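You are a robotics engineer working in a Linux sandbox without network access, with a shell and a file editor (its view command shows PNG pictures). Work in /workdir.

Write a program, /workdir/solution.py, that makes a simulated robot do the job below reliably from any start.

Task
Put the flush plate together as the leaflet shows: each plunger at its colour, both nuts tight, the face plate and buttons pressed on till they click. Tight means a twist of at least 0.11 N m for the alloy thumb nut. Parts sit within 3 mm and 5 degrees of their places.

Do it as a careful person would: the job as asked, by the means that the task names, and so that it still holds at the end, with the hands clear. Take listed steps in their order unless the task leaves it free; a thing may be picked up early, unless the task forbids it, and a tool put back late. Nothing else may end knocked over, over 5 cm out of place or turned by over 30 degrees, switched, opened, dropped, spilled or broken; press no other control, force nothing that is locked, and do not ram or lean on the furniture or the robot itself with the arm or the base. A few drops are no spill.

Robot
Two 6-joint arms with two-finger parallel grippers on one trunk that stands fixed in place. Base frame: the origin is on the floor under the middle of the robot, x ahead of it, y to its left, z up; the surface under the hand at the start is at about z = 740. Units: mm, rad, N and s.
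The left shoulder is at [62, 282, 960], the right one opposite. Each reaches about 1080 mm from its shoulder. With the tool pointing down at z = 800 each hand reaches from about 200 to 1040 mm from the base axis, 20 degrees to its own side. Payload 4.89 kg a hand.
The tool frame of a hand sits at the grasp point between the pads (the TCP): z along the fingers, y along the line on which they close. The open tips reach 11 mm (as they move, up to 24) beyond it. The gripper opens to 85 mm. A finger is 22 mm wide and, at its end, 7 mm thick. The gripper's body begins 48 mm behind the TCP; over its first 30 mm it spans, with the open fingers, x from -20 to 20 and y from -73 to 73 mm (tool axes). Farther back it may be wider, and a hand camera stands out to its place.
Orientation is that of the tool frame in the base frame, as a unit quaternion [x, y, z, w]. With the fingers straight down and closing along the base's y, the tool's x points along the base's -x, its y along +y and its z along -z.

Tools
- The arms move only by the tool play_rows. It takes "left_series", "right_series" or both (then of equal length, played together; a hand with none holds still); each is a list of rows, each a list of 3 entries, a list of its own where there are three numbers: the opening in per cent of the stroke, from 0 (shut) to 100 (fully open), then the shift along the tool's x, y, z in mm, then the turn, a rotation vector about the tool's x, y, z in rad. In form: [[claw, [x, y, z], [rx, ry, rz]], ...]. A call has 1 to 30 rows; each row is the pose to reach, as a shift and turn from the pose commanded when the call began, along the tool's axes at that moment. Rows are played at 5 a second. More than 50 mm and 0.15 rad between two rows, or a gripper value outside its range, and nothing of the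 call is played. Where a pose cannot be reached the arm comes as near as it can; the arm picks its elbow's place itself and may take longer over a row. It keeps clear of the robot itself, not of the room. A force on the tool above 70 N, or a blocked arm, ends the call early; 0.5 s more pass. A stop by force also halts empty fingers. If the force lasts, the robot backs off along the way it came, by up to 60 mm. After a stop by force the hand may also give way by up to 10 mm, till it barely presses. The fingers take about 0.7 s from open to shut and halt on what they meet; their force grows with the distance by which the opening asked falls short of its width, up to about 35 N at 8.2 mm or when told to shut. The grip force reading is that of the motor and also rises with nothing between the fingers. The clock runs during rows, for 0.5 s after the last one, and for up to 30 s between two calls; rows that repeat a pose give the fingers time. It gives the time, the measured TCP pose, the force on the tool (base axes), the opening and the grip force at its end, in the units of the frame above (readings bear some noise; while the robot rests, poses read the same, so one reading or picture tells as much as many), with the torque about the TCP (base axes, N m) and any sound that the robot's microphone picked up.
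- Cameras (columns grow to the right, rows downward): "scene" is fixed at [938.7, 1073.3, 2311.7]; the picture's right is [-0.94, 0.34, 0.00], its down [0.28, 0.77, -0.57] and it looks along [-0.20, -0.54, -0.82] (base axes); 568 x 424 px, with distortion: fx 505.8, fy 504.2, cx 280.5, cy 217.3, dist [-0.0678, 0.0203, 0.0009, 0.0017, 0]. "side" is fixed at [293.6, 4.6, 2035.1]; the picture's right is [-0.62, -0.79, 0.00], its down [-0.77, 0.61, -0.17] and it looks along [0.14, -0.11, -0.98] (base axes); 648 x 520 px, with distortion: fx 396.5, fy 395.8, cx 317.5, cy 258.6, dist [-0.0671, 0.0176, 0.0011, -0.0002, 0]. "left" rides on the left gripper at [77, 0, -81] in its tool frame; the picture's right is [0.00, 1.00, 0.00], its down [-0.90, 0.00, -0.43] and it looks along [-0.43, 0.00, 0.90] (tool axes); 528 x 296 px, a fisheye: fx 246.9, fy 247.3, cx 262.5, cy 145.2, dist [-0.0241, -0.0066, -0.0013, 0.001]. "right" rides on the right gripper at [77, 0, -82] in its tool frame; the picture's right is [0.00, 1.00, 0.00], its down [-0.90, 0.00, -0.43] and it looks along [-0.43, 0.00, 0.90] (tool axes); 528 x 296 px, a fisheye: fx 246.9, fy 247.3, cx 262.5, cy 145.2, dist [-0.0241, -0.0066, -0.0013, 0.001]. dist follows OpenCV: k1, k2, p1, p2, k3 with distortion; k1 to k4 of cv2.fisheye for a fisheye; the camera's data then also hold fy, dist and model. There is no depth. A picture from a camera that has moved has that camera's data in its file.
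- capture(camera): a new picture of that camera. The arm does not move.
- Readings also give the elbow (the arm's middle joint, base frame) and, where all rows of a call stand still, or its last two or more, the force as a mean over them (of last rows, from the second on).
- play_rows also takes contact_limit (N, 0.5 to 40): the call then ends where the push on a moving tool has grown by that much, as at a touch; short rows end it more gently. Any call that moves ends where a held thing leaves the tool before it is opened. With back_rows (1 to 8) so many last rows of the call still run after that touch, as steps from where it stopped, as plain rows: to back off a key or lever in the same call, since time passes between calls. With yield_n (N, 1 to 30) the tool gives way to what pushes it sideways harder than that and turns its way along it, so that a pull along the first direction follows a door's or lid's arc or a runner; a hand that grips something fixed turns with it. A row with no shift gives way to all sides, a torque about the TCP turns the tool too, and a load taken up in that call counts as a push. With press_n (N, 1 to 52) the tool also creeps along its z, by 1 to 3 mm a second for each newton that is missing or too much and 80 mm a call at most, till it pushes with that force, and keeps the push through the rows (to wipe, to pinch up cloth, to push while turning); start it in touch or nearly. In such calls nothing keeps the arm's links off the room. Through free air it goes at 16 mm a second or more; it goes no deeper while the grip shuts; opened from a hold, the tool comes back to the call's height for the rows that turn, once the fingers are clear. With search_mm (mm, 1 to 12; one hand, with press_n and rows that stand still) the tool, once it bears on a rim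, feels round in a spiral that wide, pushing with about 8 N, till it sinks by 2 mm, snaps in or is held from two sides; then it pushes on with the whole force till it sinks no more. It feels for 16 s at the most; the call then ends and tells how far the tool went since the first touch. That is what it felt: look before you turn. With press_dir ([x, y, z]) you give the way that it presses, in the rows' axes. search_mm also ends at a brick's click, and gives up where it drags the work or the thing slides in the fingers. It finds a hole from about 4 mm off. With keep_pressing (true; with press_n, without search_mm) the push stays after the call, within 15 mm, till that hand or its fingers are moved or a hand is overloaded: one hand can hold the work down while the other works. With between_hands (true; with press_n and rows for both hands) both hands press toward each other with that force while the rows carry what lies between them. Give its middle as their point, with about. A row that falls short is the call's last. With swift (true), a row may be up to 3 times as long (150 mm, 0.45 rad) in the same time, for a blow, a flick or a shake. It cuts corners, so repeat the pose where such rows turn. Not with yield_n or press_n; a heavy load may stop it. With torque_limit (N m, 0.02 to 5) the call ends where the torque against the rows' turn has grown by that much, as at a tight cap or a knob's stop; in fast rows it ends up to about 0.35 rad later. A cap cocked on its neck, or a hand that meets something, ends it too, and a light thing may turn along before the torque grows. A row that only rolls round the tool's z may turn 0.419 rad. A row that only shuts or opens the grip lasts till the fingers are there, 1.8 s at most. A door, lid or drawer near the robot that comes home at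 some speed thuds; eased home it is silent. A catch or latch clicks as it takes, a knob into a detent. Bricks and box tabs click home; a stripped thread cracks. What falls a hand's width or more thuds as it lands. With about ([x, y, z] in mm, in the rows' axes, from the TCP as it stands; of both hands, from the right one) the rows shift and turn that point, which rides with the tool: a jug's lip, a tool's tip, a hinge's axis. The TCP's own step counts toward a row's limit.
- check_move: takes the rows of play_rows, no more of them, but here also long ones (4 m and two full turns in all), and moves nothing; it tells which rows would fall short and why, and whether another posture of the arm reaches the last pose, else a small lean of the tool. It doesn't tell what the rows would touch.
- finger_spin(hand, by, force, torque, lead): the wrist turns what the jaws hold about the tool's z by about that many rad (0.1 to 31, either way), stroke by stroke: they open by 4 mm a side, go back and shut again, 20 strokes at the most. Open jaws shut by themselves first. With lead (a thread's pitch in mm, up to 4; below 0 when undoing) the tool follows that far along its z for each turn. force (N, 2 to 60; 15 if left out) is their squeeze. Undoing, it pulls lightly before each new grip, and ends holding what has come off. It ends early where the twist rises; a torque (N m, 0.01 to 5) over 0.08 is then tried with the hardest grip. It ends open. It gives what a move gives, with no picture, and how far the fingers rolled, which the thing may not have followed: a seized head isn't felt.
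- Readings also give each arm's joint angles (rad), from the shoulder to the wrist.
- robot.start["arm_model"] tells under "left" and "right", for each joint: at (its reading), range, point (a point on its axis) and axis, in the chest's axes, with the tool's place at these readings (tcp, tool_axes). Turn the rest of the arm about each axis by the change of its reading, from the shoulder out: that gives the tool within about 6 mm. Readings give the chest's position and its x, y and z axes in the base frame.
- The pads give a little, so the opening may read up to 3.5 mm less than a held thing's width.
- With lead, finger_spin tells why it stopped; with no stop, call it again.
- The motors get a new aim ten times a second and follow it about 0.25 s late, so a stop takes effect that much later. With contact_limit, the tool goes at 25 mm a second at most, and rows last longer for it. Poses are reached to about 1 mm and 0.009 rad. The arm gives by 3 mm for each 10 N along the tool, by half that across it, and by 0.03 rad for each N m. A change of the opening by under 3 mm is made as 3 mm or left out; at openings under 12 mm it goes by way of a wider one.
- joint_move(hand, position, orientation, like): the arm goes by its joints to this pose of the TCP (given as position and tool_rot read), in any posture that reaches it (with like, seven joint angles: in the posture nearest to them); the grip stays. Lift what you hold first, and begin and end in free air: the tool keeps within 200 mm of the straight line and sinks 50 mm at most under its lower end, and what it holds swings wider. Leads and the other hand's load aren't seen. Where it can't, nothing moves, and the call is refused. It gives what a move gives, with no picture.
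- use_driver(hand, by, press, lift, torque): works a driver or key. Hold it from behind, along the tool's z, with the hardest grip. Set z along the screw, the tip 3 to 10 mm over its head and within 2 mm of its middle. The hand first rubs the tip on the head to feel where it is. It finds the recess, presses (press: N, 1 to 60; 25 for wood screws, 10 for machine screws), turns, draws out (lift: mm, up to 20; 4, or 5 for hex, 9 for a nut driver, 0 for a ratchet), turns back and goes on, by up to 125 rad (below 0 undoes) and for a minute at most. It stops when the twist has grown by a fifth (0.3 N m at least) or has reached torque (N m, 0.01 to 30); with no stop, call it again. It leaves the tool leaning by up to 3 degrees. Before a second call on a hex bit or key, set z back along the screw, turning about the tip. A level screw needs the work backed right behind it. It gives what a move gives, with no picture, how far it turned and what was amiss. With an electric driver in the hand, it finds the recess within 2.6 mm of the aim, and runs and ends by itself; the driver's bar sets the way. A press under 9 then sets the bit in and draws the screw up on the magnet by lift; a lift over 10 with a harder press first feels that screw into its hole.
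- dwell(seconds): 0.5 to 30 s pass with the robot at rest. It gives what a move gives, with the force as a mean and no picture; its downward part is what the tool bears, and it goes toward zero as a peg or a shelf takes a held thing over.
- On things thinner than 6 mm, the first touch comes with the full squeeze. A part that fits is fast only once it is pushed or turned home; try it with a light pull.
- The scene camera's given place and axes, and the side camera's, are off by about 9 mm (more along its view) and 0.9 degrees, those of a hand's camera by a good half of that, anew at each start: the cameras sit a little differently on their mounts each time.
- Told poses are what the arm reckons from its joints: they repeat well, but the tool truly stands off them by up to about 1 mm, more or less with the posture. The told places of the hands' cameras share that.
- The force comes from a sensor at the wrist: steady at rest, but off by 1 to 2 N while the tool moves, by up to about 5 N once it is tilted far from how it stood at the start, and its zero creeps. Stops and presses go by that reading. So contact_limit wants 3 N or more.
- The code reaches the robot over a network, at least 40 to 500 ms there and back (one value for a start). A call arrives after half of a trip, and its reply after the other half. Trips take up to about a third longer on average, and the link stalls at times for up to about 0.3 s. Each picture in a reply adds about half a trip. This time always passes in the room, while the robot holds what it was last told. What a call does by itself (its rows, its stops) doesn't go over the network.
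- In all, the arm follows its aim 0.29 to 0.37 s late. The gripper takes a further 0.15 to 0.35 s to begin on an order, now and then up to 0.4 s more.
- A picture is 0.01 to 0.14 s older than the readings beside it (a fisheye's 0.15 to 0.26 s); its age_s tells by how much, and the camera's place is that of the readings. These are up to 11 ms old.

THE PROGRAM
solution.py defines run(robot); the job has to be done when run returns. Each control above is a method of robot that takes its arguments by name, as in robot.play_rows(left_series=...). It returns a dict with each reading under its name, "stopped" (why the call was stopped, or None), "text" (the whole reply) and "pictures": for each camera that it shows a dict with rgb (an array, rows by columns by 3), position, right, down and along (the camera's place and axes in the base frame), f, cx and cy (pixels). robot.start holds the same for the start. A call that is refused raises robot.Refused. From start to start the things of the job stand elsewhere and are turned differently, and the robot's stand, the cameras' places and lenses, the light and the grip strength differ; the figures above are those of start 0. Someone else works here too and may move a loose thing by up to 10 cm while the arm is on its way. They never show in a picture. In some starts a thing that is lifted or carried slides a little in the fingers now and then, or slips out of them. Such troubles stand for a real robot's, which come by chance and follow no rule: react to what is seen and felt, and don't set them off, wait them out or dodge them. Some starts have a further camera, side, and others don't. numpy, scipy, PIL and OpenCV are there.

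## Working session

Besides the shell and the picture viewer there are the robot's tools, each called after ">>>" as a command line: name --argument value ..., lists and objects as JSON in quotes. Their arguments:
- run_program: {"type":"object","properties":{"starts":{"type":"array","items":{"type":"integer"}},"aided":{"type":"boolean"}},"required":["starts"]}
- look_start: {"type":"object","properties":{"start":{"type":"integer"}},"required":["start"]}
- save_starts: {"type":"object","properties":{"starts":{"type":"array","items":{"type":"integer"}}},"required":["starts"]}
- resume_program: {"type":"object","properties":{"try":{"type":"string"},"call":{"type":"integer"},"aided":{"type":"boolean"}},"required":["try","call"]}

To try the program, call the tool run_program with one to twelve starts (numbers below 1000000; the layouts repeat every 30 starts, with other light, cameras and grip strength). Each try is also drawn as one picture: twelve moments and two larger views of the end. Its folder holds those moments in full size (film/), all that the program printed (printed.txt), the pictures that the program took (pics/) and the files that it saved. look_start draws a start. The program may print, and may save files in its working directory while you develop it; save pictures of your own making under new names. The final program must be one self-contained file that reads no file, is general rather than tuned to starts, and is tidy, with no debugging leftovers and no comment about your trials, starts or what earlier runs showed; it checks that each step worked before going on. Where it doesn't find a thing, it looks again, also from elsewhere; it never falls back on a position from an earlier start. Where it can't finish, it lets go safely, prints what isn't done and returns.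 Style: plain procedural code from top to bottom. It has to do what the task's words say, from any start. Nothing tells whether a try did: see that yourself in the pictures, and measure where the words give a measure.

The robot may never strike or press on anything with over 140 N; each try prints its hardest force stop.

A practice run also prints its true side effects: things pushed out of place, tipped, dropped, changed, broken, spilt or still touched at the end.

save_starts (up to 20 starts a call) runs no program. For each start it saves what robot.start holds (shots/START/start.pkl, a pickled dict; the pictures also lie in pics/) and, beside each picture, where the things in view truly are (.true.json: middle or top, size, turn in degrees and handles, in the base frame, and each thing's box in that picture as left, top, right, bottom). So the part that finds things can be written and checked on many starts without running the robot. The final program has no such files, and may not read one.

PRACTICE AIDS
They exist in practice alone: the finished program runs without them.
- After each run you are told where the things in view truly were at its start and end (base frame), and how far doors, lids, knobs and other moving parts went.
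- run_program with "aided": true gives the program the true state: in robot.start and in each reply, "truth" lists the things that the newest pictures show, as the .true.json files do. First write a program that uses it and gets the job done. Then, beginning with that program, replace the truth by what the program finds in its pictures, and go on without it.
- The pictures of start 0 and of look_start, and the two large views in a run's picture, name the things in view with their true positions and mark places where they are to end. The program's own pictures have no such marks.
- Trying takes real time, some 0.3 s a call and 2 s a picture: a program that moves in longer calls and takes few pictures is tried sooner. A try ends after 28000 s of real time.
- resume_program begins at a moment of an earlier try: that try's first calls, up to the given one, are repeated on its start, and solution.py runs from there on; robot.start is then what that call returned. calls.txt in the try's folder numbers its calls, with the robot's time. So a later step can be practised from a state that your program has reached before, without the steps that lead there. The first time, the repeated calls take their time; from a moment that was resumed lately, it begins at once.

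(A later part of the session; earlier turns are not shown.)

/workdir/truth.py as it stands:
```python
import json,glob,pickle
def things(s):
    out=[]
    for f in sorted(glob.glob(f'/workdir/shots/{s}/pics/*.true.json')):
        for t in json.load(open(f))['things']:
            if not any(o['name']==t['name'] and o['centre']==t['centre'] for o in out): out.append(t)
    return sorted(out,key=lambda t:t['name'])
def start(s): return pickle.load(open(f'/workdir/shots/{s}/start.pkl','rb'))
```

```bash
cd /workdir; python3 -c "
from truth import *
import collections
by=collections.defaultdict(list)
for s in range(40):
    for t in things(s): by[t['name']].append((s,t))
for n in by:
    if 'leaflet' in n: 
        print(n,[(t['centre'][:2],t['yaw']) for s,t in by[n]][:40]); continue
    print(n)
    print('  '+' | '.join('%d: %d %d %d y%d t%d'%(s,*t['centre'],t['yaw'],t['tilt']) for s,t in by[n]))
"
```

```text
alloy thumb nut
  0: 654 422 754 y-156 t0 | 0: 660 272 754 y63 t0 | 1: 690 400 745 y100 t0 | 1: 738 176 754 y-54 t0 | 2: 608 389 745 y-27 t0 | 2: 682 217 754 y149 t0 | 3: 596 449 749 y178 t29 | 3: 570 161 750 y-32 t41 | 4: 562 361 754 y116 t0 | 4: 579 158 750 y20 t29 | 5: 627 548 750 y-157 t31 | 5: 516 273 745 y-179 t0 | 6: 537 392 745 y-113 t0 | 6: 584 188 754 y31 t0 | 7: 562 495 750 y62 t42 | 7: 598 331 754 y-32 t0 | 8: 498 602 745 y-180 t0 | 8: 540 318 754 y162 t0 | 9: 586 352 754 y47 t0 | 9: 514 199 745 y-75 t0 | 10: 699 483 754 y-37 t0 | 10: 664 243 754 y-35 t0 | 11: 671 547 745 y172 t0 | 11: 715 272 754 y28 t0 | 12: 483 508 754 y26 t0 | 12: 537 333 754 y64 t0 | 13: 542 506 754 y-67 t0 | 13: 512 377 754 y-7 t0 | 14: 422 381 745 y-103 t0 | 14: 554 237 754 y-75 t0 | 15: 571 459 754 y-26 t0 | 15: 644 281 754 y12 t0 | 16: 605 390 750 y98 t90 | 16: 663 208 754 y-90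 t0 | 17: 476 283 745 y19 t0 | 17: 457 126 745 y-56 t0 | 18: 594 588 754 y-54 t0 | 18: 571 304 745 y160 t0 | 19: 526 486 750 y-179 t90 | 19: 552 264 754 y-20 t0 | 20: 624 499 754 y-126 t0 | 20: 544 281 745 y180 t0 | 21: 583 384 745 y-79 t0 | 21: 650 253 750 y4 t90 | 22: 557 449 750 y2 t90 | 22: 463 159 745 y-8 t0 | 23: 619 486 754 y-36 t0 | 23: 508 228 745 y-54 t0 | 24: 670 462 750 y-65 t30 | 24: 632 235 745 y65 t0 | 25: 535 393 745 y-132 t0 | 25: 619 162 751 y17 t43 | 26: 624 526 754 y-1 t0 | 26: 568 346 745 y10 t0 | 27: 601 365 754 y-82 t0 | 27: 621 171 754 y126 t0 | 28: 658 360 754 y-17 t0 | 28: 616 186 754 y-45 t0 | 29: 664 504 750 y-89 t90 | 29: 719 355 754 y-91 t0 | 30: 654 422 754 y-156 t0 | 30: 660 272 754 y63 t0 | 31: 690 400 745 y100 t0 | 31: 738 176 754 y-54 t0 | 32: 608 389 745 y-27 t0 | 32: 682 217 754 y149 t0 | 33: 596 448 749 y178 t29 | 33: 570 161 750 y-32 t41 | 34: 562 361 754 y116 t0 | 34: 579 158 750 y20 t29 | 35: 627 548 750 y-157 t31 | 35: 516 273 745 y-179 t0 | 36: 537 392 745 y-113 t0 | 36: 584 188 754 y31 t0 | 37: 562 495 750 y62 t42 | 37: 598 331 754 y-32 t0 | 38: 498 602 745 y-180 t0 | 38: 540 318 754 y162 t0 | 39: 586 352 754 y47 t0 | 39: 514 199 745 y-75 t0
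blue plunger
  0: 706 551 763 y-157 t0 | 1: 808 280 772 y-18 t0 | 2: 718 427 772 y-23 t0 | 3: 729 451 763 y-48 t0 | 4: 618 340 772 y-13 t0 | 5: 704 527 772 y171 t0 | 6: 721 422 772 y25 t0 | 7: 718 602 763 y-96 t0 | 8: 574 563 772 y89 t0 | 9: 672 506 754 y-155 t110 | 10: 760 481 772 y115 t0 | 11: 794 505 772 y30 t0 | 12: 578 475 772 y170 t2 | 13: 584 566 772 y30 t0 | 14: 651 406 772 y140 t0 | 15: 716 457 772 y52 t2 | 16: 766 452 763 y40 t0 | 17: 665 361 772 y15 t0 | 18: 668 526 772 y7 t0 | 19: 727 493 763 y92 t0 | 20: 703 536 772 y90 t0 | 21: 770 506 772 y104 t0 | 22: 624 405 772 y8 t0 | 23: 719 426 772 y-52 t3 | 24: 777 493 772 y16 t0 | 25: 659 427 772 y58 t0 | 26: 755 552 772 y86 t2 | 27: 717 362 772 y-174 t0 | 28: 725 382 772 y-155 t2 | 29: 833 600 763 y-165 t0 | 30: 706 551 763 y-157 t0 | 31: 808 280 772 y-18 t0 | 32: 718 427 772 y-23 t0 | 33: 729 451 763 y-48 t0 | 34: 618 340 772 y-13 t0 | 35: 704 527 772 y171 t0 | 36: 721 422 772 y25 t0 | 37: 718 602 763 y-96 t0 | 38: 574 563 772 y89 t0 | 39: 672 506 754 y-155 t110
face plate
  0: 837 -284 754 y91 t3 | 1: 864 -374 755 y-91 t0 | 2: 808 -304 755 y-83 t0 | 3: 728 -364 755 y-97 t0 | 4: 758 -342 755 y-177 t0 | 5: 747 -258 755 y-84 t0 | 6: 740 -364 755 y-83 t0 | 7: 812 -238 755 y171 t0 | 8: 659 -229 755 y98 t0 | 9: 756 -344 755 y-83 t0 | 10: 869 -300 755 y-91 t0 | 11: 929 -283 753 y-107 t3 | 12: 722 -320 755 y176 t0 | 13: 630 -218 755 y-75 t0 | 14: 721 -303 755 y93 t0 | 15: 779 -278 755 y-90 t0 | 16: 877 -351 755 y162 t0 | 17: 661 -418 755 y-96 t0 | 18: 780 -260 755 y89 t0 | 19: 701 -300 755 y178 t0 | 20: 766 -258 755 y8 t0 | 21: 743 -262 755 y-103 t0 | 22: 718 -357 755 y-91 t0 | 23: 858 -294 755 y-169 t0 | 24: 848 -332 755 y-93 t0 | 25: 753 -342 755 y89 t0 | 26: 861 -295 754 y154 t3 | 27: 724 -412 755 y-99 t0 | 28: 793 -347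 755 y-84 t0 | 29: 863 -236 755 y-6 t0 | 30: 837 -284 754 y91 t3 | 31: 864 -374 755 y-91 t0 | 32: 808 -304 755 y-83 t0 | 33: 728 -364 755 y-97 t0 | 34: 758 -342 755 y-177 t0 | 35: 747 -258 755 y-84 t0 | 36: 740 -364 755 y-83 t0 | 37: 812 -238 755 y171 t0 | 38: 659 -229 755 y98 t0 | 39: 756 -344 755 y-83 t0
flush plate fittings board
  0: 760 -220 744 y-92 t0 | 1: 814 -373 744 y-91 t0 | 2: 759 -311 744 y-83 t0 | 3: 678 -358 744 y-97 t0 | 4: 668 -318 744 y-91 t0 | 5: 697 -263 744 y-84 t0 | 6: 691 -370 744 y-83 t0 | 7: 709 -212 744 y-84 t0 | 8: 606 -199 744 y-81 t0 | 9: 707 -350 744 y-83 t0 | 10: 819 -299 744 y-91 t0 | 11: 811 -216 744 y-91 t0 | 12: 603 -253 744 y-103 t0 | 13: 591 -203 744 y-93 t0 | 14: 668 -273 744 y-90 t0 | 15: 729 -278 744 y-90 t0 | 16: 768 -323 744 y-90 t0 | 17: 611 -413 744 y-96 t0 | 18: 716 -173 744 y-94 t0 | 19: 652 -281 744 y-87 t0 | 20: 764 -193 744 y-83 t0 | 21: 694 -251 744 y-103 t0 | 22: 668 -356 744 y-91 t0 | 23: 716 -251 744 y-89 t0 | 24: 818 -301 744 y-94 t0 | 25: 710 -359 744 y-98 t0 | 26: 762 -198 744 y-98 t0 | 27: 675 -404 744 y-99 t0 | 28: 744 -352 744 y-84 t0 | 29: 792 -206 744 y-97 t0 | 30: 760 -220 744 y-92 t0 | 31: 814 -374 744 y-91 t0 | 32: 759 -311 744 y-83 t0 | 33: 678 -358 744 y-97 t0 | 34: 668 -318 744 y-91 t0 | 35: 697 -263 744 y-84 t0 | 36: 691 -370 744 y-83 t0 | 37: 709 -212 744 y-84 t0 | 38: 606 -199 744 y-81 t0 | 39: 707 -350 744 y-83 t0
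flush plate leaflet [([1050.0, 93.0], -90.0), ([966.0, -71.0], -93.0), ([903.0, 155.0], -90.0), ([893.0, 90.0], -90.0), ([887.0, 120.0], -89.0), ([935.0, 62.0], -90.0), ([942.0, -21.0], -91.0), ([903.0, 155.0], -90.0)]
flush plate parts board
  0: 768 403 755 y-90 t0 | 1: 818 253 755 y-90 t0 | 2: 771 342 755 y-89 t0 | 3: 718 303 755 y-90 t0 | 4: 668 303 755 y-90 t0 | 5: 718 403 755 y-90 t0 | 6: 718 303 755 y-90 t0 | 7: 718 453 755 y-90 t0 | 8: 628 442 755 y-91 t0 | 9: 718 303 755 y-90 t0 | 10: 809 348 755 y-92 t0 | 11: 825 397 755 y-90 t0 | 12: 618 403 755 y-90 t0 | 13: 618 453 755 y-90 t0 | 14: 676 370 755 y-90 t0 | 15: 717 371 755 y-88 t0 | 16: 768 303 755 y-90 t0 | 17: 668 253 755 y-90 t0 | 18: 723 462 755 y-89 t0 | 19: 662 336 755 y-92 t0 | 20: 768 403 755 y-90 t0 | 21: 768 403 755 y-90 t0 | 22: 668 303 755 y-90 t0 | 23: 718 353 755 y-90 t0 | 24: 829 382 755 y-90 t0 | 25: 718 303 755 y-90 t0 | 27: 717 260 755 y-91 t0 | 28: 765 300 755 y-91 t0 | 30: 768 403 755 y-90 t0 | 31: 818 253 755 y-90 t0 | 32: 771 342 755 y-89 t0 | 33: 718 303 755 y-90 t0 | 34: 668 303 755 y-90 t0 | 35: 718 403 755 y-90 t0 | 36: 718 303 755 y-90 t0 | 37: 718 453 755 y-90 t0 | 38: 628 442 755 y-91 t0 | 39: 718 303 755 y-90 t0
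green plunger
  0: 731 318 772 y61 t0 | 1: 798 178 772 y-90 t0 | 2: 752 267 772 y-89 t0 | 3: 657 238 772 y-98 t0 | 4: 660 266 772 y178 t0 | 5: 721 331 772 y-141 t2 | 6: 698 228 772 y-90 t0 | 7: 680 396 772 y151 t2 | 8: 606 367 772 y-91 t0 | 9: 664 250 772 y-77 t0 | 10: 744 298 772 y170 t0 | 11: 811 348 772 y-63 t2 | 12: 582 388 772 y-77 t0 | 13: 615 408 772 y-73 t0 | 14: 627 344 772 y104 t0 | 15: 720 317 772 y-132 t0 | 16: 758 287 772 y157 t0 | 17: 604 237 772 y60 t0 | 18: 665 376 772 y38 t0 | 19: 604 321 772 y55 t0 | 20: 699 301 772 y-93 t0 | 21: 701 255 763 y40 t0 | 22: 606 230 772 y124 t0 | 23: 639 263 763 y44 t110 | 24: 802 358 772 y134 t0 | 25: 675 232 772 y77 t2 | 26: 709 395 772 y-70 t0 | 27: 694 241 772 y123 t0 | 28: 725 233 772 y4 t2 | 29: 797 419 772 y-114 t0 | 30: 731 318 772 y61 t0 | 31: 798 178 772 y-90 t0 | 32: 752 267 772 y-89 t0 | 33: 657 238 772 y-98 t0 | 34: 660 266 772 y178 t0 | 35: 721 331 772 y-141 t2 | 36: 698 228 772 y-90 t0 | 37: 680 396 772 y151 t2 | 38: 606 367 772 y-91 t0 | 39: 664 250 772 y-77 t0
large flush button
  0: 615 -168 759 y156 t0 | 1: 673 -253 759 y-13 t0 | 2: 652 -269 759 y-83 t0 | 3: 558 -224 759 y74 t0 | 4: 529 -291 759 y161 t0 | 5: 569 -172 759 y-46 t0 | 6: 554 -235 756 y-138 t12 | 7: 555 -123 759 y-126 t0 | 8: 421 -118 755 y138 t11 | 9: 593 -276 759 y141 t0 | 10: 721 -209 759 y-95 t0 | 11: 729 -138 759 y15 t0 | 12: 525 -213 759 y173 t0 | 13: 463 -55 757 y80 t15 | 14: 526 -231 759 y83 t0 | 15: 584 -226 759 y176 t0 | 16: 668 -268 759 y-90 t0 | 17: 526 -310 759 y-32 t0 | 18: 572 -116 759 y79 t0 | 19: 525 -160 759 y63 t0 | 20: 621 -137 759 y-19 t0 | 21: 628 -118 759 y64 t0 | 22: 527 -261 759 y146 t0 | 23: 600 -192 759 y172 t0 | 24: 667 -204 757 y-159 t15 | 25: 565 -250 757 y-11 t15 | 26: 646 -159 759 y79 t0 | 27: 595 -286 759 y158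 t0 | 28: 556 -193 750 y135 t0 | 29: 689 -43 756 y-104 t13 | 30: 615 -168 759 y156 t0 | 31: 673 -253 759 y-13 t0 | 32: 652 -269 759 y-83 t0 | 33: 558 -224 759 y73 t0 | 34: 529 -291 759 y161 t0 | 35: 569 -172 759 y-46 t0 | 36: 554 -235 756 y-138 t12 | 37: 555 -123 759 y-126 t0 | 38: 421 -118 755 y138 t11 | 39: 593 -276 759 y141 t0
mounting frame
  0: 755 99 767 y-149 t0 | 1: 846 -50 767 y79 t0 | 2: 710 0 767 y-172 t0 | 3: 656 -39 767 y15 t0 | 4: 712 -1 767 y76 t0 | 5: 687 50 767 y-2 t0 | 6: 702 -53 767 y173 t0 | 7: 700 110 767 y136 t0 | 8: 608 142 767 y-14 t0 | 9: 675 0 767 y-77 t0 | 10: 756 43 767 y113 t0 | 11: 867 95 767 y-80 t0 | 12: 613 116 767 y156 t0 | 13: 606 143 767 y-54 t0 | 14: 613 25 767 y95 t0 | 15: 658 48 767 y-55 t0 | 16: 790 -34 767 y169 t0 | 17: 662 -134 767 y-168 t0 | 18: 678 129 767 y67 t0 | 19: 696 0 767 y-95 t0 | 20: 706 109 767 y-12 t0 | 21: 703 91 767 y95 t0 | 22: 618 -21 767 y148 t0 | 23: 746 30 767 y83 t0 | 24: 786 43 767 y51 t0 | 25: 740 -49 767 y172 t0 | 26: 708 127 767 y79 t0 | 27: 701 -68 767 y-140 t0 | 28: 756 -59 767 y163 t0 | 29: 813 137 767 y-166 t0 | 30: 755 99 767 y-149 t0 | 31: 846 -50 767 y79 t0 | 32: 710 0 767 y-172 t0 | 33: 656 -39 767 y14 t0 | 34: 712 -1 767 y76 t0 | 35: 687 50 767 y-2 t0 | 36: 702 -53 767 y173 t0 | 37: 700 110 767 y136 t0 | 38: 608 142 767 y-14 t0 | 39: 675 0 767 y-77 t0
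retaining bar
  0: 813 470 753 y63 t0 | 1: 893 377 753 y-178 t0 | 2: 855 420 753 y58 t0 | 3: 806 285 753 y6 t0 | 4: 797 372 753 y110 t0 | 5: 818 389 753 y1 t0 | 6: 646 369 753 y-85 t0 | 7: 831 409 753 y2 t0 | 8: 688 505 753 y71 t0 | 9: 831 287 753 y81 t0 | 10: 903 430 753 y155 t0 | 11: 930 417 753 y-126 t0 | 12: 727 427 753 y-41 t0 | 13: 760 466 753 y-27 t0 | 14: 643 489 753 y-8 t0 | 15: 850 312 753 y86 t0 | 16: 905 352 753 y2 t0 | 17: 769 246 753 y113 t0 | 18: 783 463 753 y-89 t0 | 19: 814 315 753 y0 t5 | 20: 888 434 753 y121 t0 | 21: 905 393 753 y30 t0 | 22: 720 373 753 y79 t0 | 23: 856 305 753 y170 t0 | 24: 964 397 753 y-64 t0 | 25: 752 308 753 y8 t0 | 26: 887 503 753 y2 t0 | 27: 824 292 753 y78 t0 | 28: 867 271 753 y-65 t0 | 29: 982 439 752 y158 t5 | 30: 813 470 753 y63 t0 | 31: 893 377 753 y-178 t0 | 32: 855 420 753 y58 t0 | 33: 806 285 753 y6 t0 | 34: 797 372 753 y110 t0 | 35: 818 389 753 y1 t0 | 36: 646 369 753 y-85 t0 | 37: 831 409 753 y2 t0 | 38: 688 505 753 y71 t0 | 39: 831 287 753 y81 t0
return spring
  0: 595 511 753 y88 t90 | 0: 520 264 753 y65 t0 | 1: 640 340 753 y91 t90 | 1: 640 173 753 y-100 t90 | 2: 643 440 762 y162 t0 | 2: 541 241 753 y-63 t0 | 3: 535 244 753 y21 t0 | 3: 609 308 762 y-113 t0 | 4: 491 408 753 y96 t90 | 4: 435 154 753 y-125 t0 | 5: 633 374 762 y16 t0 | 5: 419 298 753 y-131 t0 | 6: 570 244 762 y63 t0 | 6: 509 304 753 y-53 t0 | 7: 595 560 762 y37 t0 | 7: 572 386 762 y14 t0 | 8: 438 306 753 y118 t0 | 8: 406 563 753 y-18 t0 | 9: 501 390 753 y-93 t0 | 9: 553 252 753 y-85 t0 | 10: 678 381 762 y82 t0 | 10: 633 426 753 y83 t90 | 11: 723 506 762 y-28 t0 | 11: 631 439 753 y-120 t0 | 12: 455 306 757 y-127 t24 | 12: 361 466 753 y-131 t0 | 13: 470 376 762 y105 t0 | 13: 397 399 753 y168 t0 | 14: 461 229 753 y-74 t0 | 14: 498 381 753 y-95 t90 | 15: 585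 239 762 y-147 t0 | 15: 552 406 757 y82 t23 | 16: 605 243 757 y-110 t24 | 16: 615 154 753 y-173 t0 | 17: 583 296 762 y-146 t0 | 17: 555 402 757 y-139 t23 | 18: 401 335 753 y129 t0 | 18: 551 368 753 y96 t90 | 19: 501 376 757 y171 t25 | 19: 398 302 753 y65 t0 | 20: 488 323 753 y-130 t0 | 20: 593 329 753 y-86 t90 | 21: 652 552 753 y-34 t0 | 21: 561 327 753 y-79 t0 | 22: 560 139 753 y-13 t90 | 22: 411 278 753 y-144 t0 | 23: 634 225 762 y-22 t0 | 23: 629 427 762 y-105 t0 | 24: 735 392 762 y-145 t0 | 24: 634 366 753 y71 t0 | 25: 475 198 753 y-110 t0 | 25: 615 350 762 y-96 t0 | 26: 533 400 753 y-81 t0 | 26: 645 292 753 y175 t90 | 27: 536 183 753 y92 t90 | 27: 596 107 753 y-138 t0 | 28: 502 371 753 y-102 t0 | 28: 625 290 762 y43 t0 | 29: 614 306 753 y37 t0 | 29: 610 373 753 y164 t0 | 30: 595 511 753 y88 t90 | 30: 520 264 753 y65 t0 | 31: 640 340 753 y91 t90 | 31: 640 173 753 y-100 t90 | 32: 643 440 762 y162 t0 | 32: 541 241 753 y-63 t0 | 33: 535 244 753 y21 t0 | 33: 609 308 762 y-113 t0 | 34: 491 408 753 y96 t90 | 34: 435 154 753 y-125 t0 | 35: 633 374 762 y16 t0 | 35: 419 298 753 y-131 t0 | 36: 570 244 762 y63 t0 | 36: 509 304 753 y-53 t0 | 37: 595 560 762 y37 t0 | 37: 572 386 762 y14 t0 | 38: 438 306 753 y118 t0 | 38: 406 563 753 y-18 t0 | 39: 501 390 753 y-93 t0 | 39: 553 252 753 y-85 t0
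small flush button
  0: 654 -359 757 y76 t20 | 1: 720 -390 759 y92 t0 | 2: 615 -364 759 y76 t0 | 3: 510 -453 758 y133 t24 | 4: 523 -448 759 y53 t6 | 5: 571 -300 759 y-126 t0 | 6: 568 -453 759 y90 t0 | 7: 629 -310 759 y122 t0 | 8: 458 -286 756 y-17 t19 | 9: 557 -446 756 y-99 t19 | 10: 701 -370 759 y5 t0 | 11: 668 -345 759 y173 t0 | 12: 478 -371 756 y137 t20 | 13: 364 -208 750 y83 t0 | 14: 538 -368 759 y-30 t0 | 15: 417 -231 750 y-41 t0 | 16: 656 -467 756 y34 t20 | 17: 502 -486 759 y0 t0 | 18: 626 -307 758 y-129 t25 | 19: 503 -376 758 y108 t25 | 20: 565 -312 750 y33 t0 | 21: 596 -319 759 y-154 t0 | 22: 564 -377 759 y114 t0 | 23: 634 -358 759 y98 t0 | 24: 697 -341 759 y9 t0 | 25: 462 -404 750 y24 t0 | 26: 671 -326 758 y120 t24 | 27: 505 -414 755 y-103 t15 | 28: 640 -471 759 y5 t0 | 29: 659 -230 759 y92 t0 | 30: 654 -359 757 y76 t20 | 31: 720 -390 759 y92 t0 | 32: 615 -364 759 y76 t0 | 33: 510 -453 758 y133 t24 | 34: 523 -448 759 y53 t6 | 35: 571 -300 759 y-126 t0 | 36: 568 -453 759 y90 t0 | 37: 629 -310 759 y122 t0 | 38: 458 -286 756 y-17 t19 | 39: 557 -446 756 y-99 t19
```

```bash
cd /workdir; python3 -c "
from truth import *
import cv2,numpy as np
for cam in ['scene','side','left']:
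    ims=[]
    for s in range(12):
        p=start(s)['pictures'][cam]; im=p['rgb'][:,:,::-1].copy()
        print(cam,s,im.shape,p['position'],p['f'],p.get('model'),p.get('dist'))
        im=cv2.resize(im,(528,396) if cam!='left' else (528,296)); cv2.putText(im,str(s),(5,25),0,0.9,(0,0,255),2); ims.append(im)
    cv2.imwrite(f'v/m_{cam}.png',np.vstack([np.hstack(ims[i:i+3]) for i in range(0,12,3)]))
"
```

```text
scene 0 (424, 568, 3) [ 938.7 1073.3 2311.7] 505.8 radial [-0.0678  0.0203  0.0009  0.0017  0.    ]
scene 1 (424, 568, 3) [ 846.2  610.8 1566.8] 333.0 radial [-0.0678  0.0203  0.0009  0.0017  0.    ]
scene 2 (424, 568, 3) [1004.3  748.3 1456.5] 337.3 radial [-0.0678  0.0203  0.0009  0.0017  0.    ]
scene 3 (424, 568, 3) [ 439.5  807.6 1370.6] 427.9 radial [-0.0678  0.0203  0.0009  0.0017  0.    ]
scene 4 (424, 568, 3) [-735.6  929.7 1826.6] 526.0 radial [-0.0678  0.0203  0.0009  0.0017  0.    ]
scene 5 (424, 568, 3) [ 419.2  835.2 1474. ] 393.4 radial [-0.0678  0.0203  0.0009  0.0017  0.    ]
scene 6 (424, 568, 3) [ 747.2  743.3 1999.3] 472.8 radial [-0.0678  0.0203  0.0009  0.0017  0.    ]
scene 7 (424, 568, 3) [ 279.2  719.6 2121.1] 459.3 radial [-0.0678  0.0203  0.0009  0.0017  0.    ]
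scene 8 (424, 568, 3) [ 357.   890.3 1468. ] 404.1 radial [-0.0678  0.0203  0.0009  0.0017  0.    ]
scene 9 (424, 568, 3) [225.2 985.9 971.8] 511.0 radial [-0.0678  0.0203  0.0009  0.0017  0.    ]
scene 10 (424, 568, 3) [ 895.9  545.5 1721.8] 301.8 radial [-0.0678  0.0203  0.0009  0.0017  0.    ]
scene 11 (424, 568, 3) [ 388.4 1172.  1563.2] 540.3 radial [-0.0678  0.0203  0.0009  0.0017  0.    ]
side 0 (520, 648, 3) [ 293.6    4.6 2035.1] 396.5 radial [-0.0671  0.0176  0.0011 -0.0002  0.    ]
side 1 (520, 648, 3) [ 406.9 -173.6 2050.6] 389.5 radial [-0.0671  0.0176  0.0011 -0.0002  0.    ]
side 2 (520, 648, 3) [ 283.4 -101.  2043.9] 375.6 radial [-0.0671  0.0176  0.0011 -0.0002  0.    ]
side 3 (520, 648, 3) [ 207.5 -386.  2070.7] 394.3 radial [-0.0671  0.0176  0.0011 -0.0002  0.    ]
side 4 (520, 648, 3) [ 226.8 -323.3 2087.4] 376.6 radial [-0.0671  0.0176  0.0011 -0.0002  0.    ]
side 5 (520, 648, 3) [ 179.   241.5 2316.2] 548.1 radial [-0.0671  0.0176  0.0011 -0.0002  0.    ]
side 6 (520, 648, 3) [ 294.6  -41.  2030.9] 406.7 radial [-0.0671  0.0176  0.0011 -0.0002  0.    ]
side 7 (520, 648, 3) [  99.4 -258.9 2039.6] 374.4 radial [-0.0671  0.0176  0.0011 -0.0002  0.    ]
side 8 (520, 648, 3) [  55.8    2.8 2018.2] 383.8 radial [-0.0671  0.0176  0.0011 -0.0002  0.    ]
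side 9 (520, 648, 3) [ 915.4 -178.8 2086.8] 367.4 radial [-0.0671  0.0176  0.0011 -0.0002  0.    ]
side 10 (520, 648, 3) [-121.4  849.6 2272.6] 653.5 radial [-0.0671  0.0176  0.0011 -0.0002  0.    ]
side 11 (520, 648, 3) [ 817.3 -567.6 2102.9] 404.4 radial [-0.0671  0.0176  0.0011 -0.0002  0.    ]
left 0 (296, 528, 3) [ 627.7  294.2 1098.3] 246.9 fisheye [-0.0241 -0.0066 -0.0013  0.001 ]
left 1 (296, 528, 3) [ 470.3  125.6 1118.9] 246.9 fisheye [-0.0241 -0.0066 -0.0013  0.001 ]
left 2 (296, 528, 3) [ 544.8  281.1 1106. ] 246.9 fisheye [-0.0241 -0.0066 -0.0013  0.001 ]
left 3 (296, 528, 3) [ 588.2  156.5 1111.1] 246.9 fisheye [-0.0241 -0.0066 -0.0013  0.001 ]
left 4 (296, 528, 3) [ 454.1  178.  1114.8] 246.9 fisheye [-0.0241 -0.0066 -0.0013  0.001 ]
left 5 (296, 528, 3) [ 436.9  223.3 1152.9] 246.9 fisheye [-0.0241 -0.0066 -0.0013  0.001 ]
left 6 (296, 528, 3) [ 458.   168.7 1157.6] 246.9 fisheye [-0.0241 -0.0066 -0.0013  0.001 ]
left 7 (296, 528, 3) [ 429.9  329.9 1155. ] 246.9 fisheye [-0.0241 -0.0066 -0.0013  0.001 ]
left 8 (296, 528, 3) [ 618.3  356.1 1137.2] 246.9 fisheye [-0.0241 -0.0066 -0.0013  0.001 ]
left 9 (296, 528, 3) [ 453.8  183.  1081. ] 246.9 fisheye [-0.0241 -0.0066 -0.0013  0.001 ]
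left 10 (296, 528, 3) [ 606.1  220.6 1060.2] 246.9 fisheye [-0.0241 -0.0066 -0.0013  0.001 ]
left 11 (296, 528, 3) [ 556.2  248.7 1083.4] 246.9 fisheye [-0.0241 -0.0066 -0.0013  0.001 ]
```

View /workdir/v/m_scene.png

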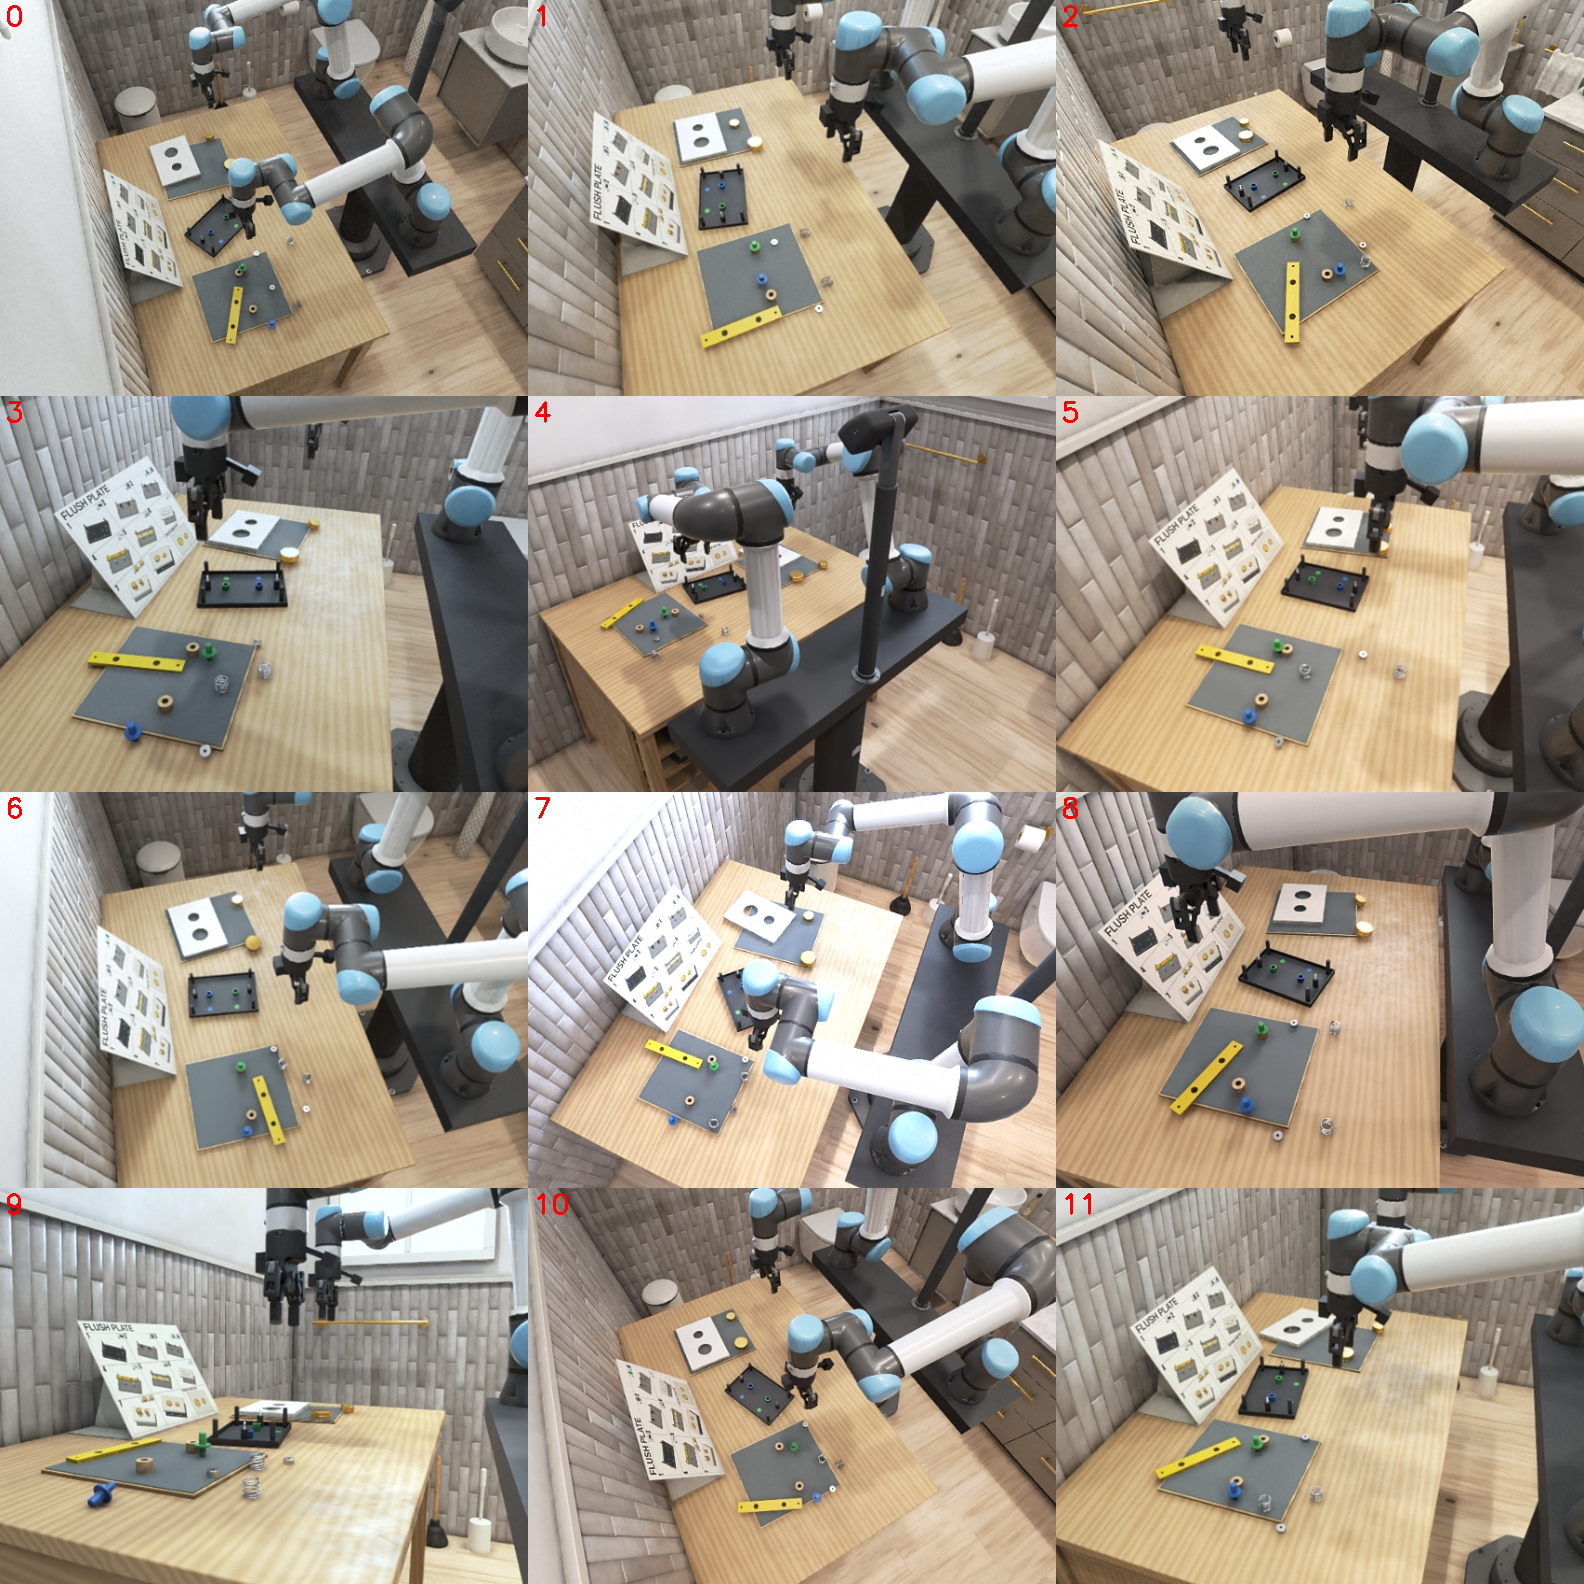

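View /workdir/v/m_left.png

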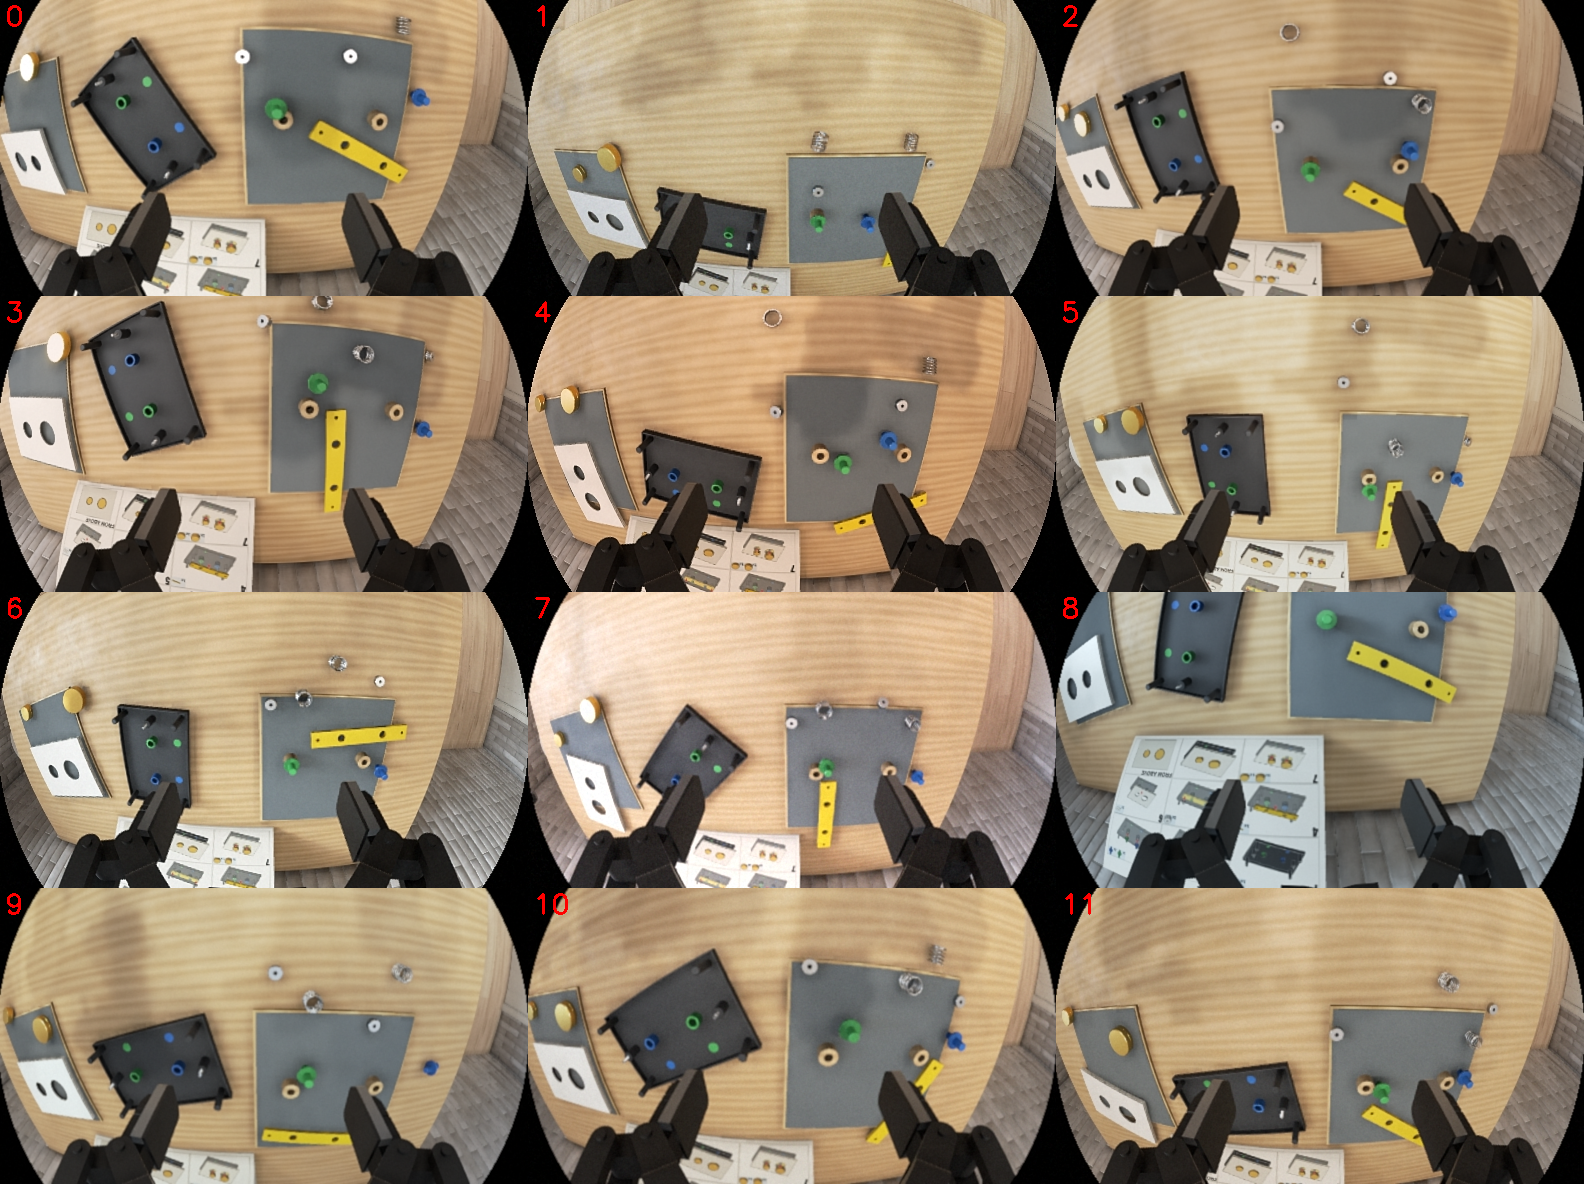

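```bash
cd /workdir; cat > devlib.py <<'E'
import numpy as np, cv2, time, pickle
from scipy.spatial.transform import Rotation as Rot
DOWN=np.diag([-1.,1,-1])
def rz(a): return Rot.from_euler('z',a).as_matrix()
def ry(a): return Rot.from_euler('y',a).as_matrix()
def rx(a): return Rot.from_euler('x',a).as_matrix()
S={}
def init(robot):
    S['robot']=robot; S['r']=robot.start; S['claw']={'left':100,'right':100}; S['n']=0
def pose(h):
    r=S['r']; return np.array(r[h+'_position'],float), Rot.from_quat(r[h+'_tool_rot']).as_matrix()
def keep(r):
    if 'left_position' in r: S['r']=r
    return r
def move(h,p=None,R=None,claw=None,step=45,rstep=0.14,hold=1,**kw):
    while True:
        p0,R0=pose(h)
        p=p0 if p is None else np.array(p,float); R=R0 if R is None else R
        if claw is not None: S['claw'][h]=claw
        d=R0.T@(p-p0); w=Rot.from_matrix(R0.T@R).as_rotvec()
        n=max(1,int(np.ceil(max(np.linalg.norm(d)/step,np.linalg.norm(w)/rstep))))
        m=min(n,30-hold)
        rows=[[S['claw'][h],list(map(float,d*k/n)),list(map(float,w*k/n))] for k in range(1,m+1)]
        rows+=[rows[-1]]*hold
        r=keep(S['robot'].play_rows(**{h+'_series':rows},**kw))
        if r['stopped']: print('STOP',r['stopped'])
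        if m==n or r['stopped']: return r
def snap(h,name):
    r=S['robot'].capture(camera=h); keep(r)
    pic=r['pictures'][h]
    pickle.dump(dict(pic=pic,r={k:v for k,v in S['r'].items() if k!='pictures'},truth=r.get('truth')),open(f'{name}.pkl','wb'))
    return pic
def T(name,truth=None):
    return [t for t in (truth or S['truth']) if name in t['name']]
CAM=np.array([77,0,-81.])
def campose(target,dist,yaw=0,tilt=0):
    """tool pose so that the optical axis meets target; tilt = angle of the axis from the vertical"""
    R=rz(yaw)@ry(-(tilt-np.radians(25.5)))@DOWN
    along=R@np.array([-0.43,0,0.903])
    return np.array(target)-along*dist-R@CAM,R
E
cat > explore1.py <<'E'
def run(robot):
    init(robot)
    tr=robot.start['truth']; print(tr)
    S['truth']=tr['things'] if isinstance(tr,dict) else tr
    h='left'
    L=np.array(T('leaflet')[0]['centre'])
    up=np.array([0.59,0,0.81])
    k=0
    for v in [70,-60]:
        for dy in [130,0,-130]:
            p,R=campose(L+up*v+[0,dy,0],200,0,np.radians(54))
            r=move(h,p,R,hold=2)
            if k==0: print(r['text'], r.keys(), r.get('pictures',{}).keys())
            snap(h,f'leaf{k}');k+=1
    move(h,[700,200,950],DOWN)
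    for nm in ['mounting frame','green plunger','blue plunger','retaining bar','return spring','thumb nut']:
        for j,t in enumerate(T(nm)):
            c=np.array(t['centre'])
            for i,(d,tl) in enumerate([(190,25.5),(170,60)]):
                p,R=campose(c,d+(40 if 'frame' in nm else 0),0,np.radians(tl))
                r=move(h,p,R,hold=2)
                print(nm,p,r[h+'_position'])
                snap(h,nm.replace(' ','_')+f'{j}_{i}')
    move(h,[600,300,1000],DOWN)
    h='right'
    for nm in ['face plate','large flush','small flush']:
        for j,t in enumerate(T(nm)):
            c=np.array(t['centre'])
            for i,(d,tl) in enumerate([(190,25.5),(170,60)]):
                p,R=campose(c,d+(40 if 'face' in nm else 0),0,np.radians(tl))
                r=move(h,p,R,hold=2)
                print(nm,p,r[h+'_position'])
                snap(h,nm.replace(' ','_')+f'{j}_{i}')
    move(h,[600,-300,1000],DOWN)
E
cat devlib.py explore1.py > solution.py
```

```text
(no output)
```

>>> run_program --starts '[0]' --aided true

```text
start 0: the program ran to its end; ended at 84 s after 59 calls; force stops 0; side effects: none; picture: runs/003_start0/film.png
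truly, at the start (base frame, mm): mounting frame middle [755.0, 99.0, 767.0], turned -149.0 degrees; retaining bar middle [813.0, 470.0, 753.0], turned 63.0 degrees; return spring middle [595.0, 511.0, 753.0], turned 88.0 degrees; blue plunger middle [706.0, 551.0, 763.0], turned -157.0 degrees; return spring middle [520.0, 264.0, 753.0], turned 65.0 degrees; green plunger middle [731.0, 318.0, 772.0], turned 61.0 degrees; face plate middle [837.0, -284.0, 754.0], turned 91.0 degrees; alloy thumb nut middle [654.0, 422.0, 754.0], turned -156.0 degrees; large flush button middle [615.0, -168.0, 759.0], turned 156.0 degrees; alloy thumb nut middle [660.0, 272.0, 754.0], turned 63.0 degrees; small flush button middle [654.0, -359.0, 757.0], turned 76.0 degrees; flush plate parts board middle [768.0, 403.0, 755.0], turned -90.0 degrees; flush plate fittings board middle [760.0, -220.0, 744.0], turned -92.0 degrees; flush plate leaflet middle [1050.0, 93.0, 873.0], turned -90.0 degrees
truly, at the end (base frame, mm): mounting frame middle [755.0, 99.0, 767.0], turned -149.0 degrees; retaining bar middle [813.0, 470.0, 753.0], turned 63.0 degrees; return spring middle [595.0, 511.0, 753.0], turned 88.0 degrees; blue plunger middle [706.0, 551.0, 763.0], turned -157.0 degrees; return spring middle [520.0, 264.0, 753.0], turned 65.0 degrees; green plunger middle [731.0, 318.0, 772.0], turned 61.0 degrees; face plate middle [837.0, -284.0, 754.0], turned 91.0 degrees; alloy thumb nut middle [654.0, 422.0, 754.0], turned -156.0 degrees; large flush button middle [615.0, -168.0, 759.0], turned 156.0 degrees; alloy thumb nut middle [660.0, 272.0, 754.0], turned 63.0 degrees; small flush button middle [654.0, -359.0, 757.0], turned 76.0 degrees; flush plate fittings board middle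 [760.0, -220.0, 744.0], turned -92.0 degrees; flush plate parts board middle [768.0, 403.0, 755.0], turned -90.0 degrees
8.0, 384.0, 1105.1]
right_position: [657.8, -283.9, 1053.3]
right_tool_rot: [0.001, 1.0, 0.0, 0.0]
right_ft_force: [-0.2, 0.3, 0.2]
right_mean force: [-0.37, 0.31, 0.27]
right_wrist_torque: [-0.05, -0.03, -0.01]
right_width: 85.1
right_gripper_force: 0.0
right_joint angles: [0.003, 0.269, 0.0, 1.492, 1.763, 1.571, 0.003]
right_elbow: [173.0, -413.0, 1370.2]
left joints allow a turn about the tool's z of: [2.967, -2.967]
chest position: [0.0, 0.0, 959.9]
chest axes: [[1.0, 0.0, 0.0], [0.0, 1.0, 0.0], [0.0, 0.0, 1.0]] dict_keys(['stopped', 'text', 'clock', 'left_position', 'left_tool_rot', 'left_ft_force', 'left_mean force', 'left_wrist_torque', 'left_width', 'left_gripper_force', 'left_joint angles', 'left_elbow', 'right_position', 'right_tool_rot', 'right_ft_force', 'right_mean force', 'right_wrist_torque', 'right_width', 'right_gripper_force', 'right_joint angles', 'right_elbow', "left joints allow a turn about the tool's z of", 'chest position', 'chest axes', 'truth', 'pictures']) dict_keys([])
mounting frame [733.1   99.   893.69] [733.4, 99.2, 893.0]
mounting frame [682.51041217  99.         848.99162492] [682.9, 99.7, 849.2]
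green plunger [726.3  318.   862.57] [725.2, 317.9, 862.0]
green plunger [693.1439759  318.         833.96637426] [693.5, 317.5, 833.9]
blue plunger [701.3  551.   853.57] [701.5, 551.4, 853.5]
blue plunger [668.1439759  551.         824.96637426] [668.3, 550.9, 824.9]
retaining bar [808.3  470.   843.57] [807.8, 469.4, 843.8]
retaining bar [775.1439759  470.         814.96637426] [774.7, 470.7, 815.5]
return spring [590.3  511.   843.57] [590.6, 511.0, 844.0]
return spring [557.1439759  511.         814.96637426] [557.5, 510.8, 814.8]
return spring [515.3  264.   843.57] [515.7, 263.3, 843.7]
return spring [482.1439759  264.         814.96637426] [482.0, 264.4, 815.1]
thumb nut [649.3  422.   844.57] [649.6, 421.8, 845.1]
thumb nut [616.1439759  422.         815.96637426] [615.7, 422.3, 816.2]
thumb nut [655.3  272.   844.57] [655.1, 271.4, 845.1]
thumb nut [622.1439759  272.         815.96637426] [623.1, 272.7, 815.3]
face plate [ 815.1  -284.    880.69] [815.3, -283.5, 880.4]
face plate [ 764.51041217 -284.          835.99162492] [764.5, -284.1, 836.5]
large flush [ 610.3  -168.    849.57] [610.4, -168.2, 850.4]
large flush [ 577.1439759  -168.          820.96637426] [577.2, -168.1, 820.8]
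small flush [ 649.3  -359.    847.57] [648.9, -359.3, 847.5]
small flush [ 616.1439759  -359.          818.96637426] [616.1, -358.9, 819.0]
```

```bash
cd /workdir; ls runs/003_start0 runs/003_start0/pics | head -80; head -c 3500 runs/003_start0/printed.txt | tail -c 1300; head -20 runs/003_start0/calls.txt
```

```text
runs/003_start0:
blue_plunger0_0.pkl
blue_plunger0_1.pkl
calls.txt
face_plate0_0.pkl
face_plate0_1.pkl
film
film.png
green_plunger0_0.pkl
green_plunger0_1.pkl
large_flush0_0.pkl
large_flush0_1.pkl
leaf0.pkl
leaf1.pkl
leaf2.pkl
leaf3.pkl
leaf4.pkl
leaf5.pkl
mounting_frame0_0.pkl
mounting_frame0_1.pkl
pics
printed.txt
retaining_bar0_0.pkl
retaining_bar0_1.pkl
return_spring0_0.pkl
return_spring0_1.pkl
return_spring1_0.pkl
return_spring1_1.pkl
small_flush0_0.pkl
small_flush0_1.pkl
solution.py
thumb_nut0_0.pkl
thumb_nut0_1.pkl
thumb_nut1_0.pkl
thumb_nut1_1.pkl

runs/003_start0/pics:
000_left.json
000_left.png
000_right.json
000_right.png
000_scene.json
000_scene.png
000_side.json
000_side.png
002_left.json
002_left.png
004_left.json
004_left.png
007_left.json
007_left.png
009_left.json
009_left.png
011_left.json
011_left.png
014_left.json
014_left.png
018_left.json
018_left.png
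020_left.json
020_left.png
023_left.json
023_left.png
026_left.json
026_left.png
028_left.json
028_left.png
031_left.json
031_left.png
033_left.json
033_left.png
036_left.json
036_left.png
038_left.json
038_left.png
041_left.json
041_left.png
043_left.json
043_left.png
046_left.json
8, 0.47, 1.6]
left_wrist_torque: [-0.14, 0.15, -0.1]
left_width: 85.1
left_gripper_force: 0.1
left_joint angles: [0.073, 1.223, 0.0, 0.159, 1.878, 1.606, 0.066]
left_elbow: [458.0, 384.0, 1105.1]
right_position: [657.8, -283.9, 1053.3]
right_tool_rot: [0.001, 1.0, 0.0, 0.0]
right_ft_force: [-0.2, 0.3, 0.2]
right_mean force: [-0.37, 0.31, 0.27]
right_wrist_torque: [-0.05, -0.03, -0.01]
right_width: 85.1
right_gripper_force: 0.0
right_joint angles: [0.003, 0.269, 0.0, 1.492, 1.763, 1.571, 0.003]
right_elbow: [173.0, -413.0, 1370.2]
left joints allow a turn about the tool's z of: [2.967, -2.967]
chest position: [0.0, 0.0, 959.9]
chest axes: [[1.0, 0.0, 0.0], [0.0, 1.0, 0.0], [0.0, 0.0, 1.0]] dict_keys(['stopped', 'text', 'clock', 'left_position', 'left_tool_rot', 'left_ft_force', 'left_mean force', 'left_wrist_torque', 'left_width', 'left_gripper_force', 'left_joint angles', 'left_elbow', 'right_position', 'right_tool_rot', 'right_ft_force', 'right_mean force', 'right_wrist_torque', 'right_width', 'right_gripper_force', 'right_joint angles', 'right_elbow', "left joints allow a turn about the tool's z of", 'chest position', 'chest axes', 'truth', 'pictures']) dict_keys([])
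mounting frame [733.1   99.   893.69] [733.4, 99.2, 893.0]
mounting frame [682.51041217  99.         848.99162491 2.9 s play_rows
2 3.2 s capture
3 4.6 s play_rows
4 4.9 s capture
5 6.2 s play_rows
6 6.5 s capture
7 8.8 s play_rows
8 9.1 s capture
9 11.2 s play_rows
10 11.5 s capture
11 13.8 s play_rows
12 14.1 s capture
13 17.1 s play_rows
14 19.1 s play_rows
15 19.5 s capture
16 22.1 s play_rows
17 22.4 s capture
18 24.9 s play_rows
19 25.1 s capture
20 27.6 s play_rows
```

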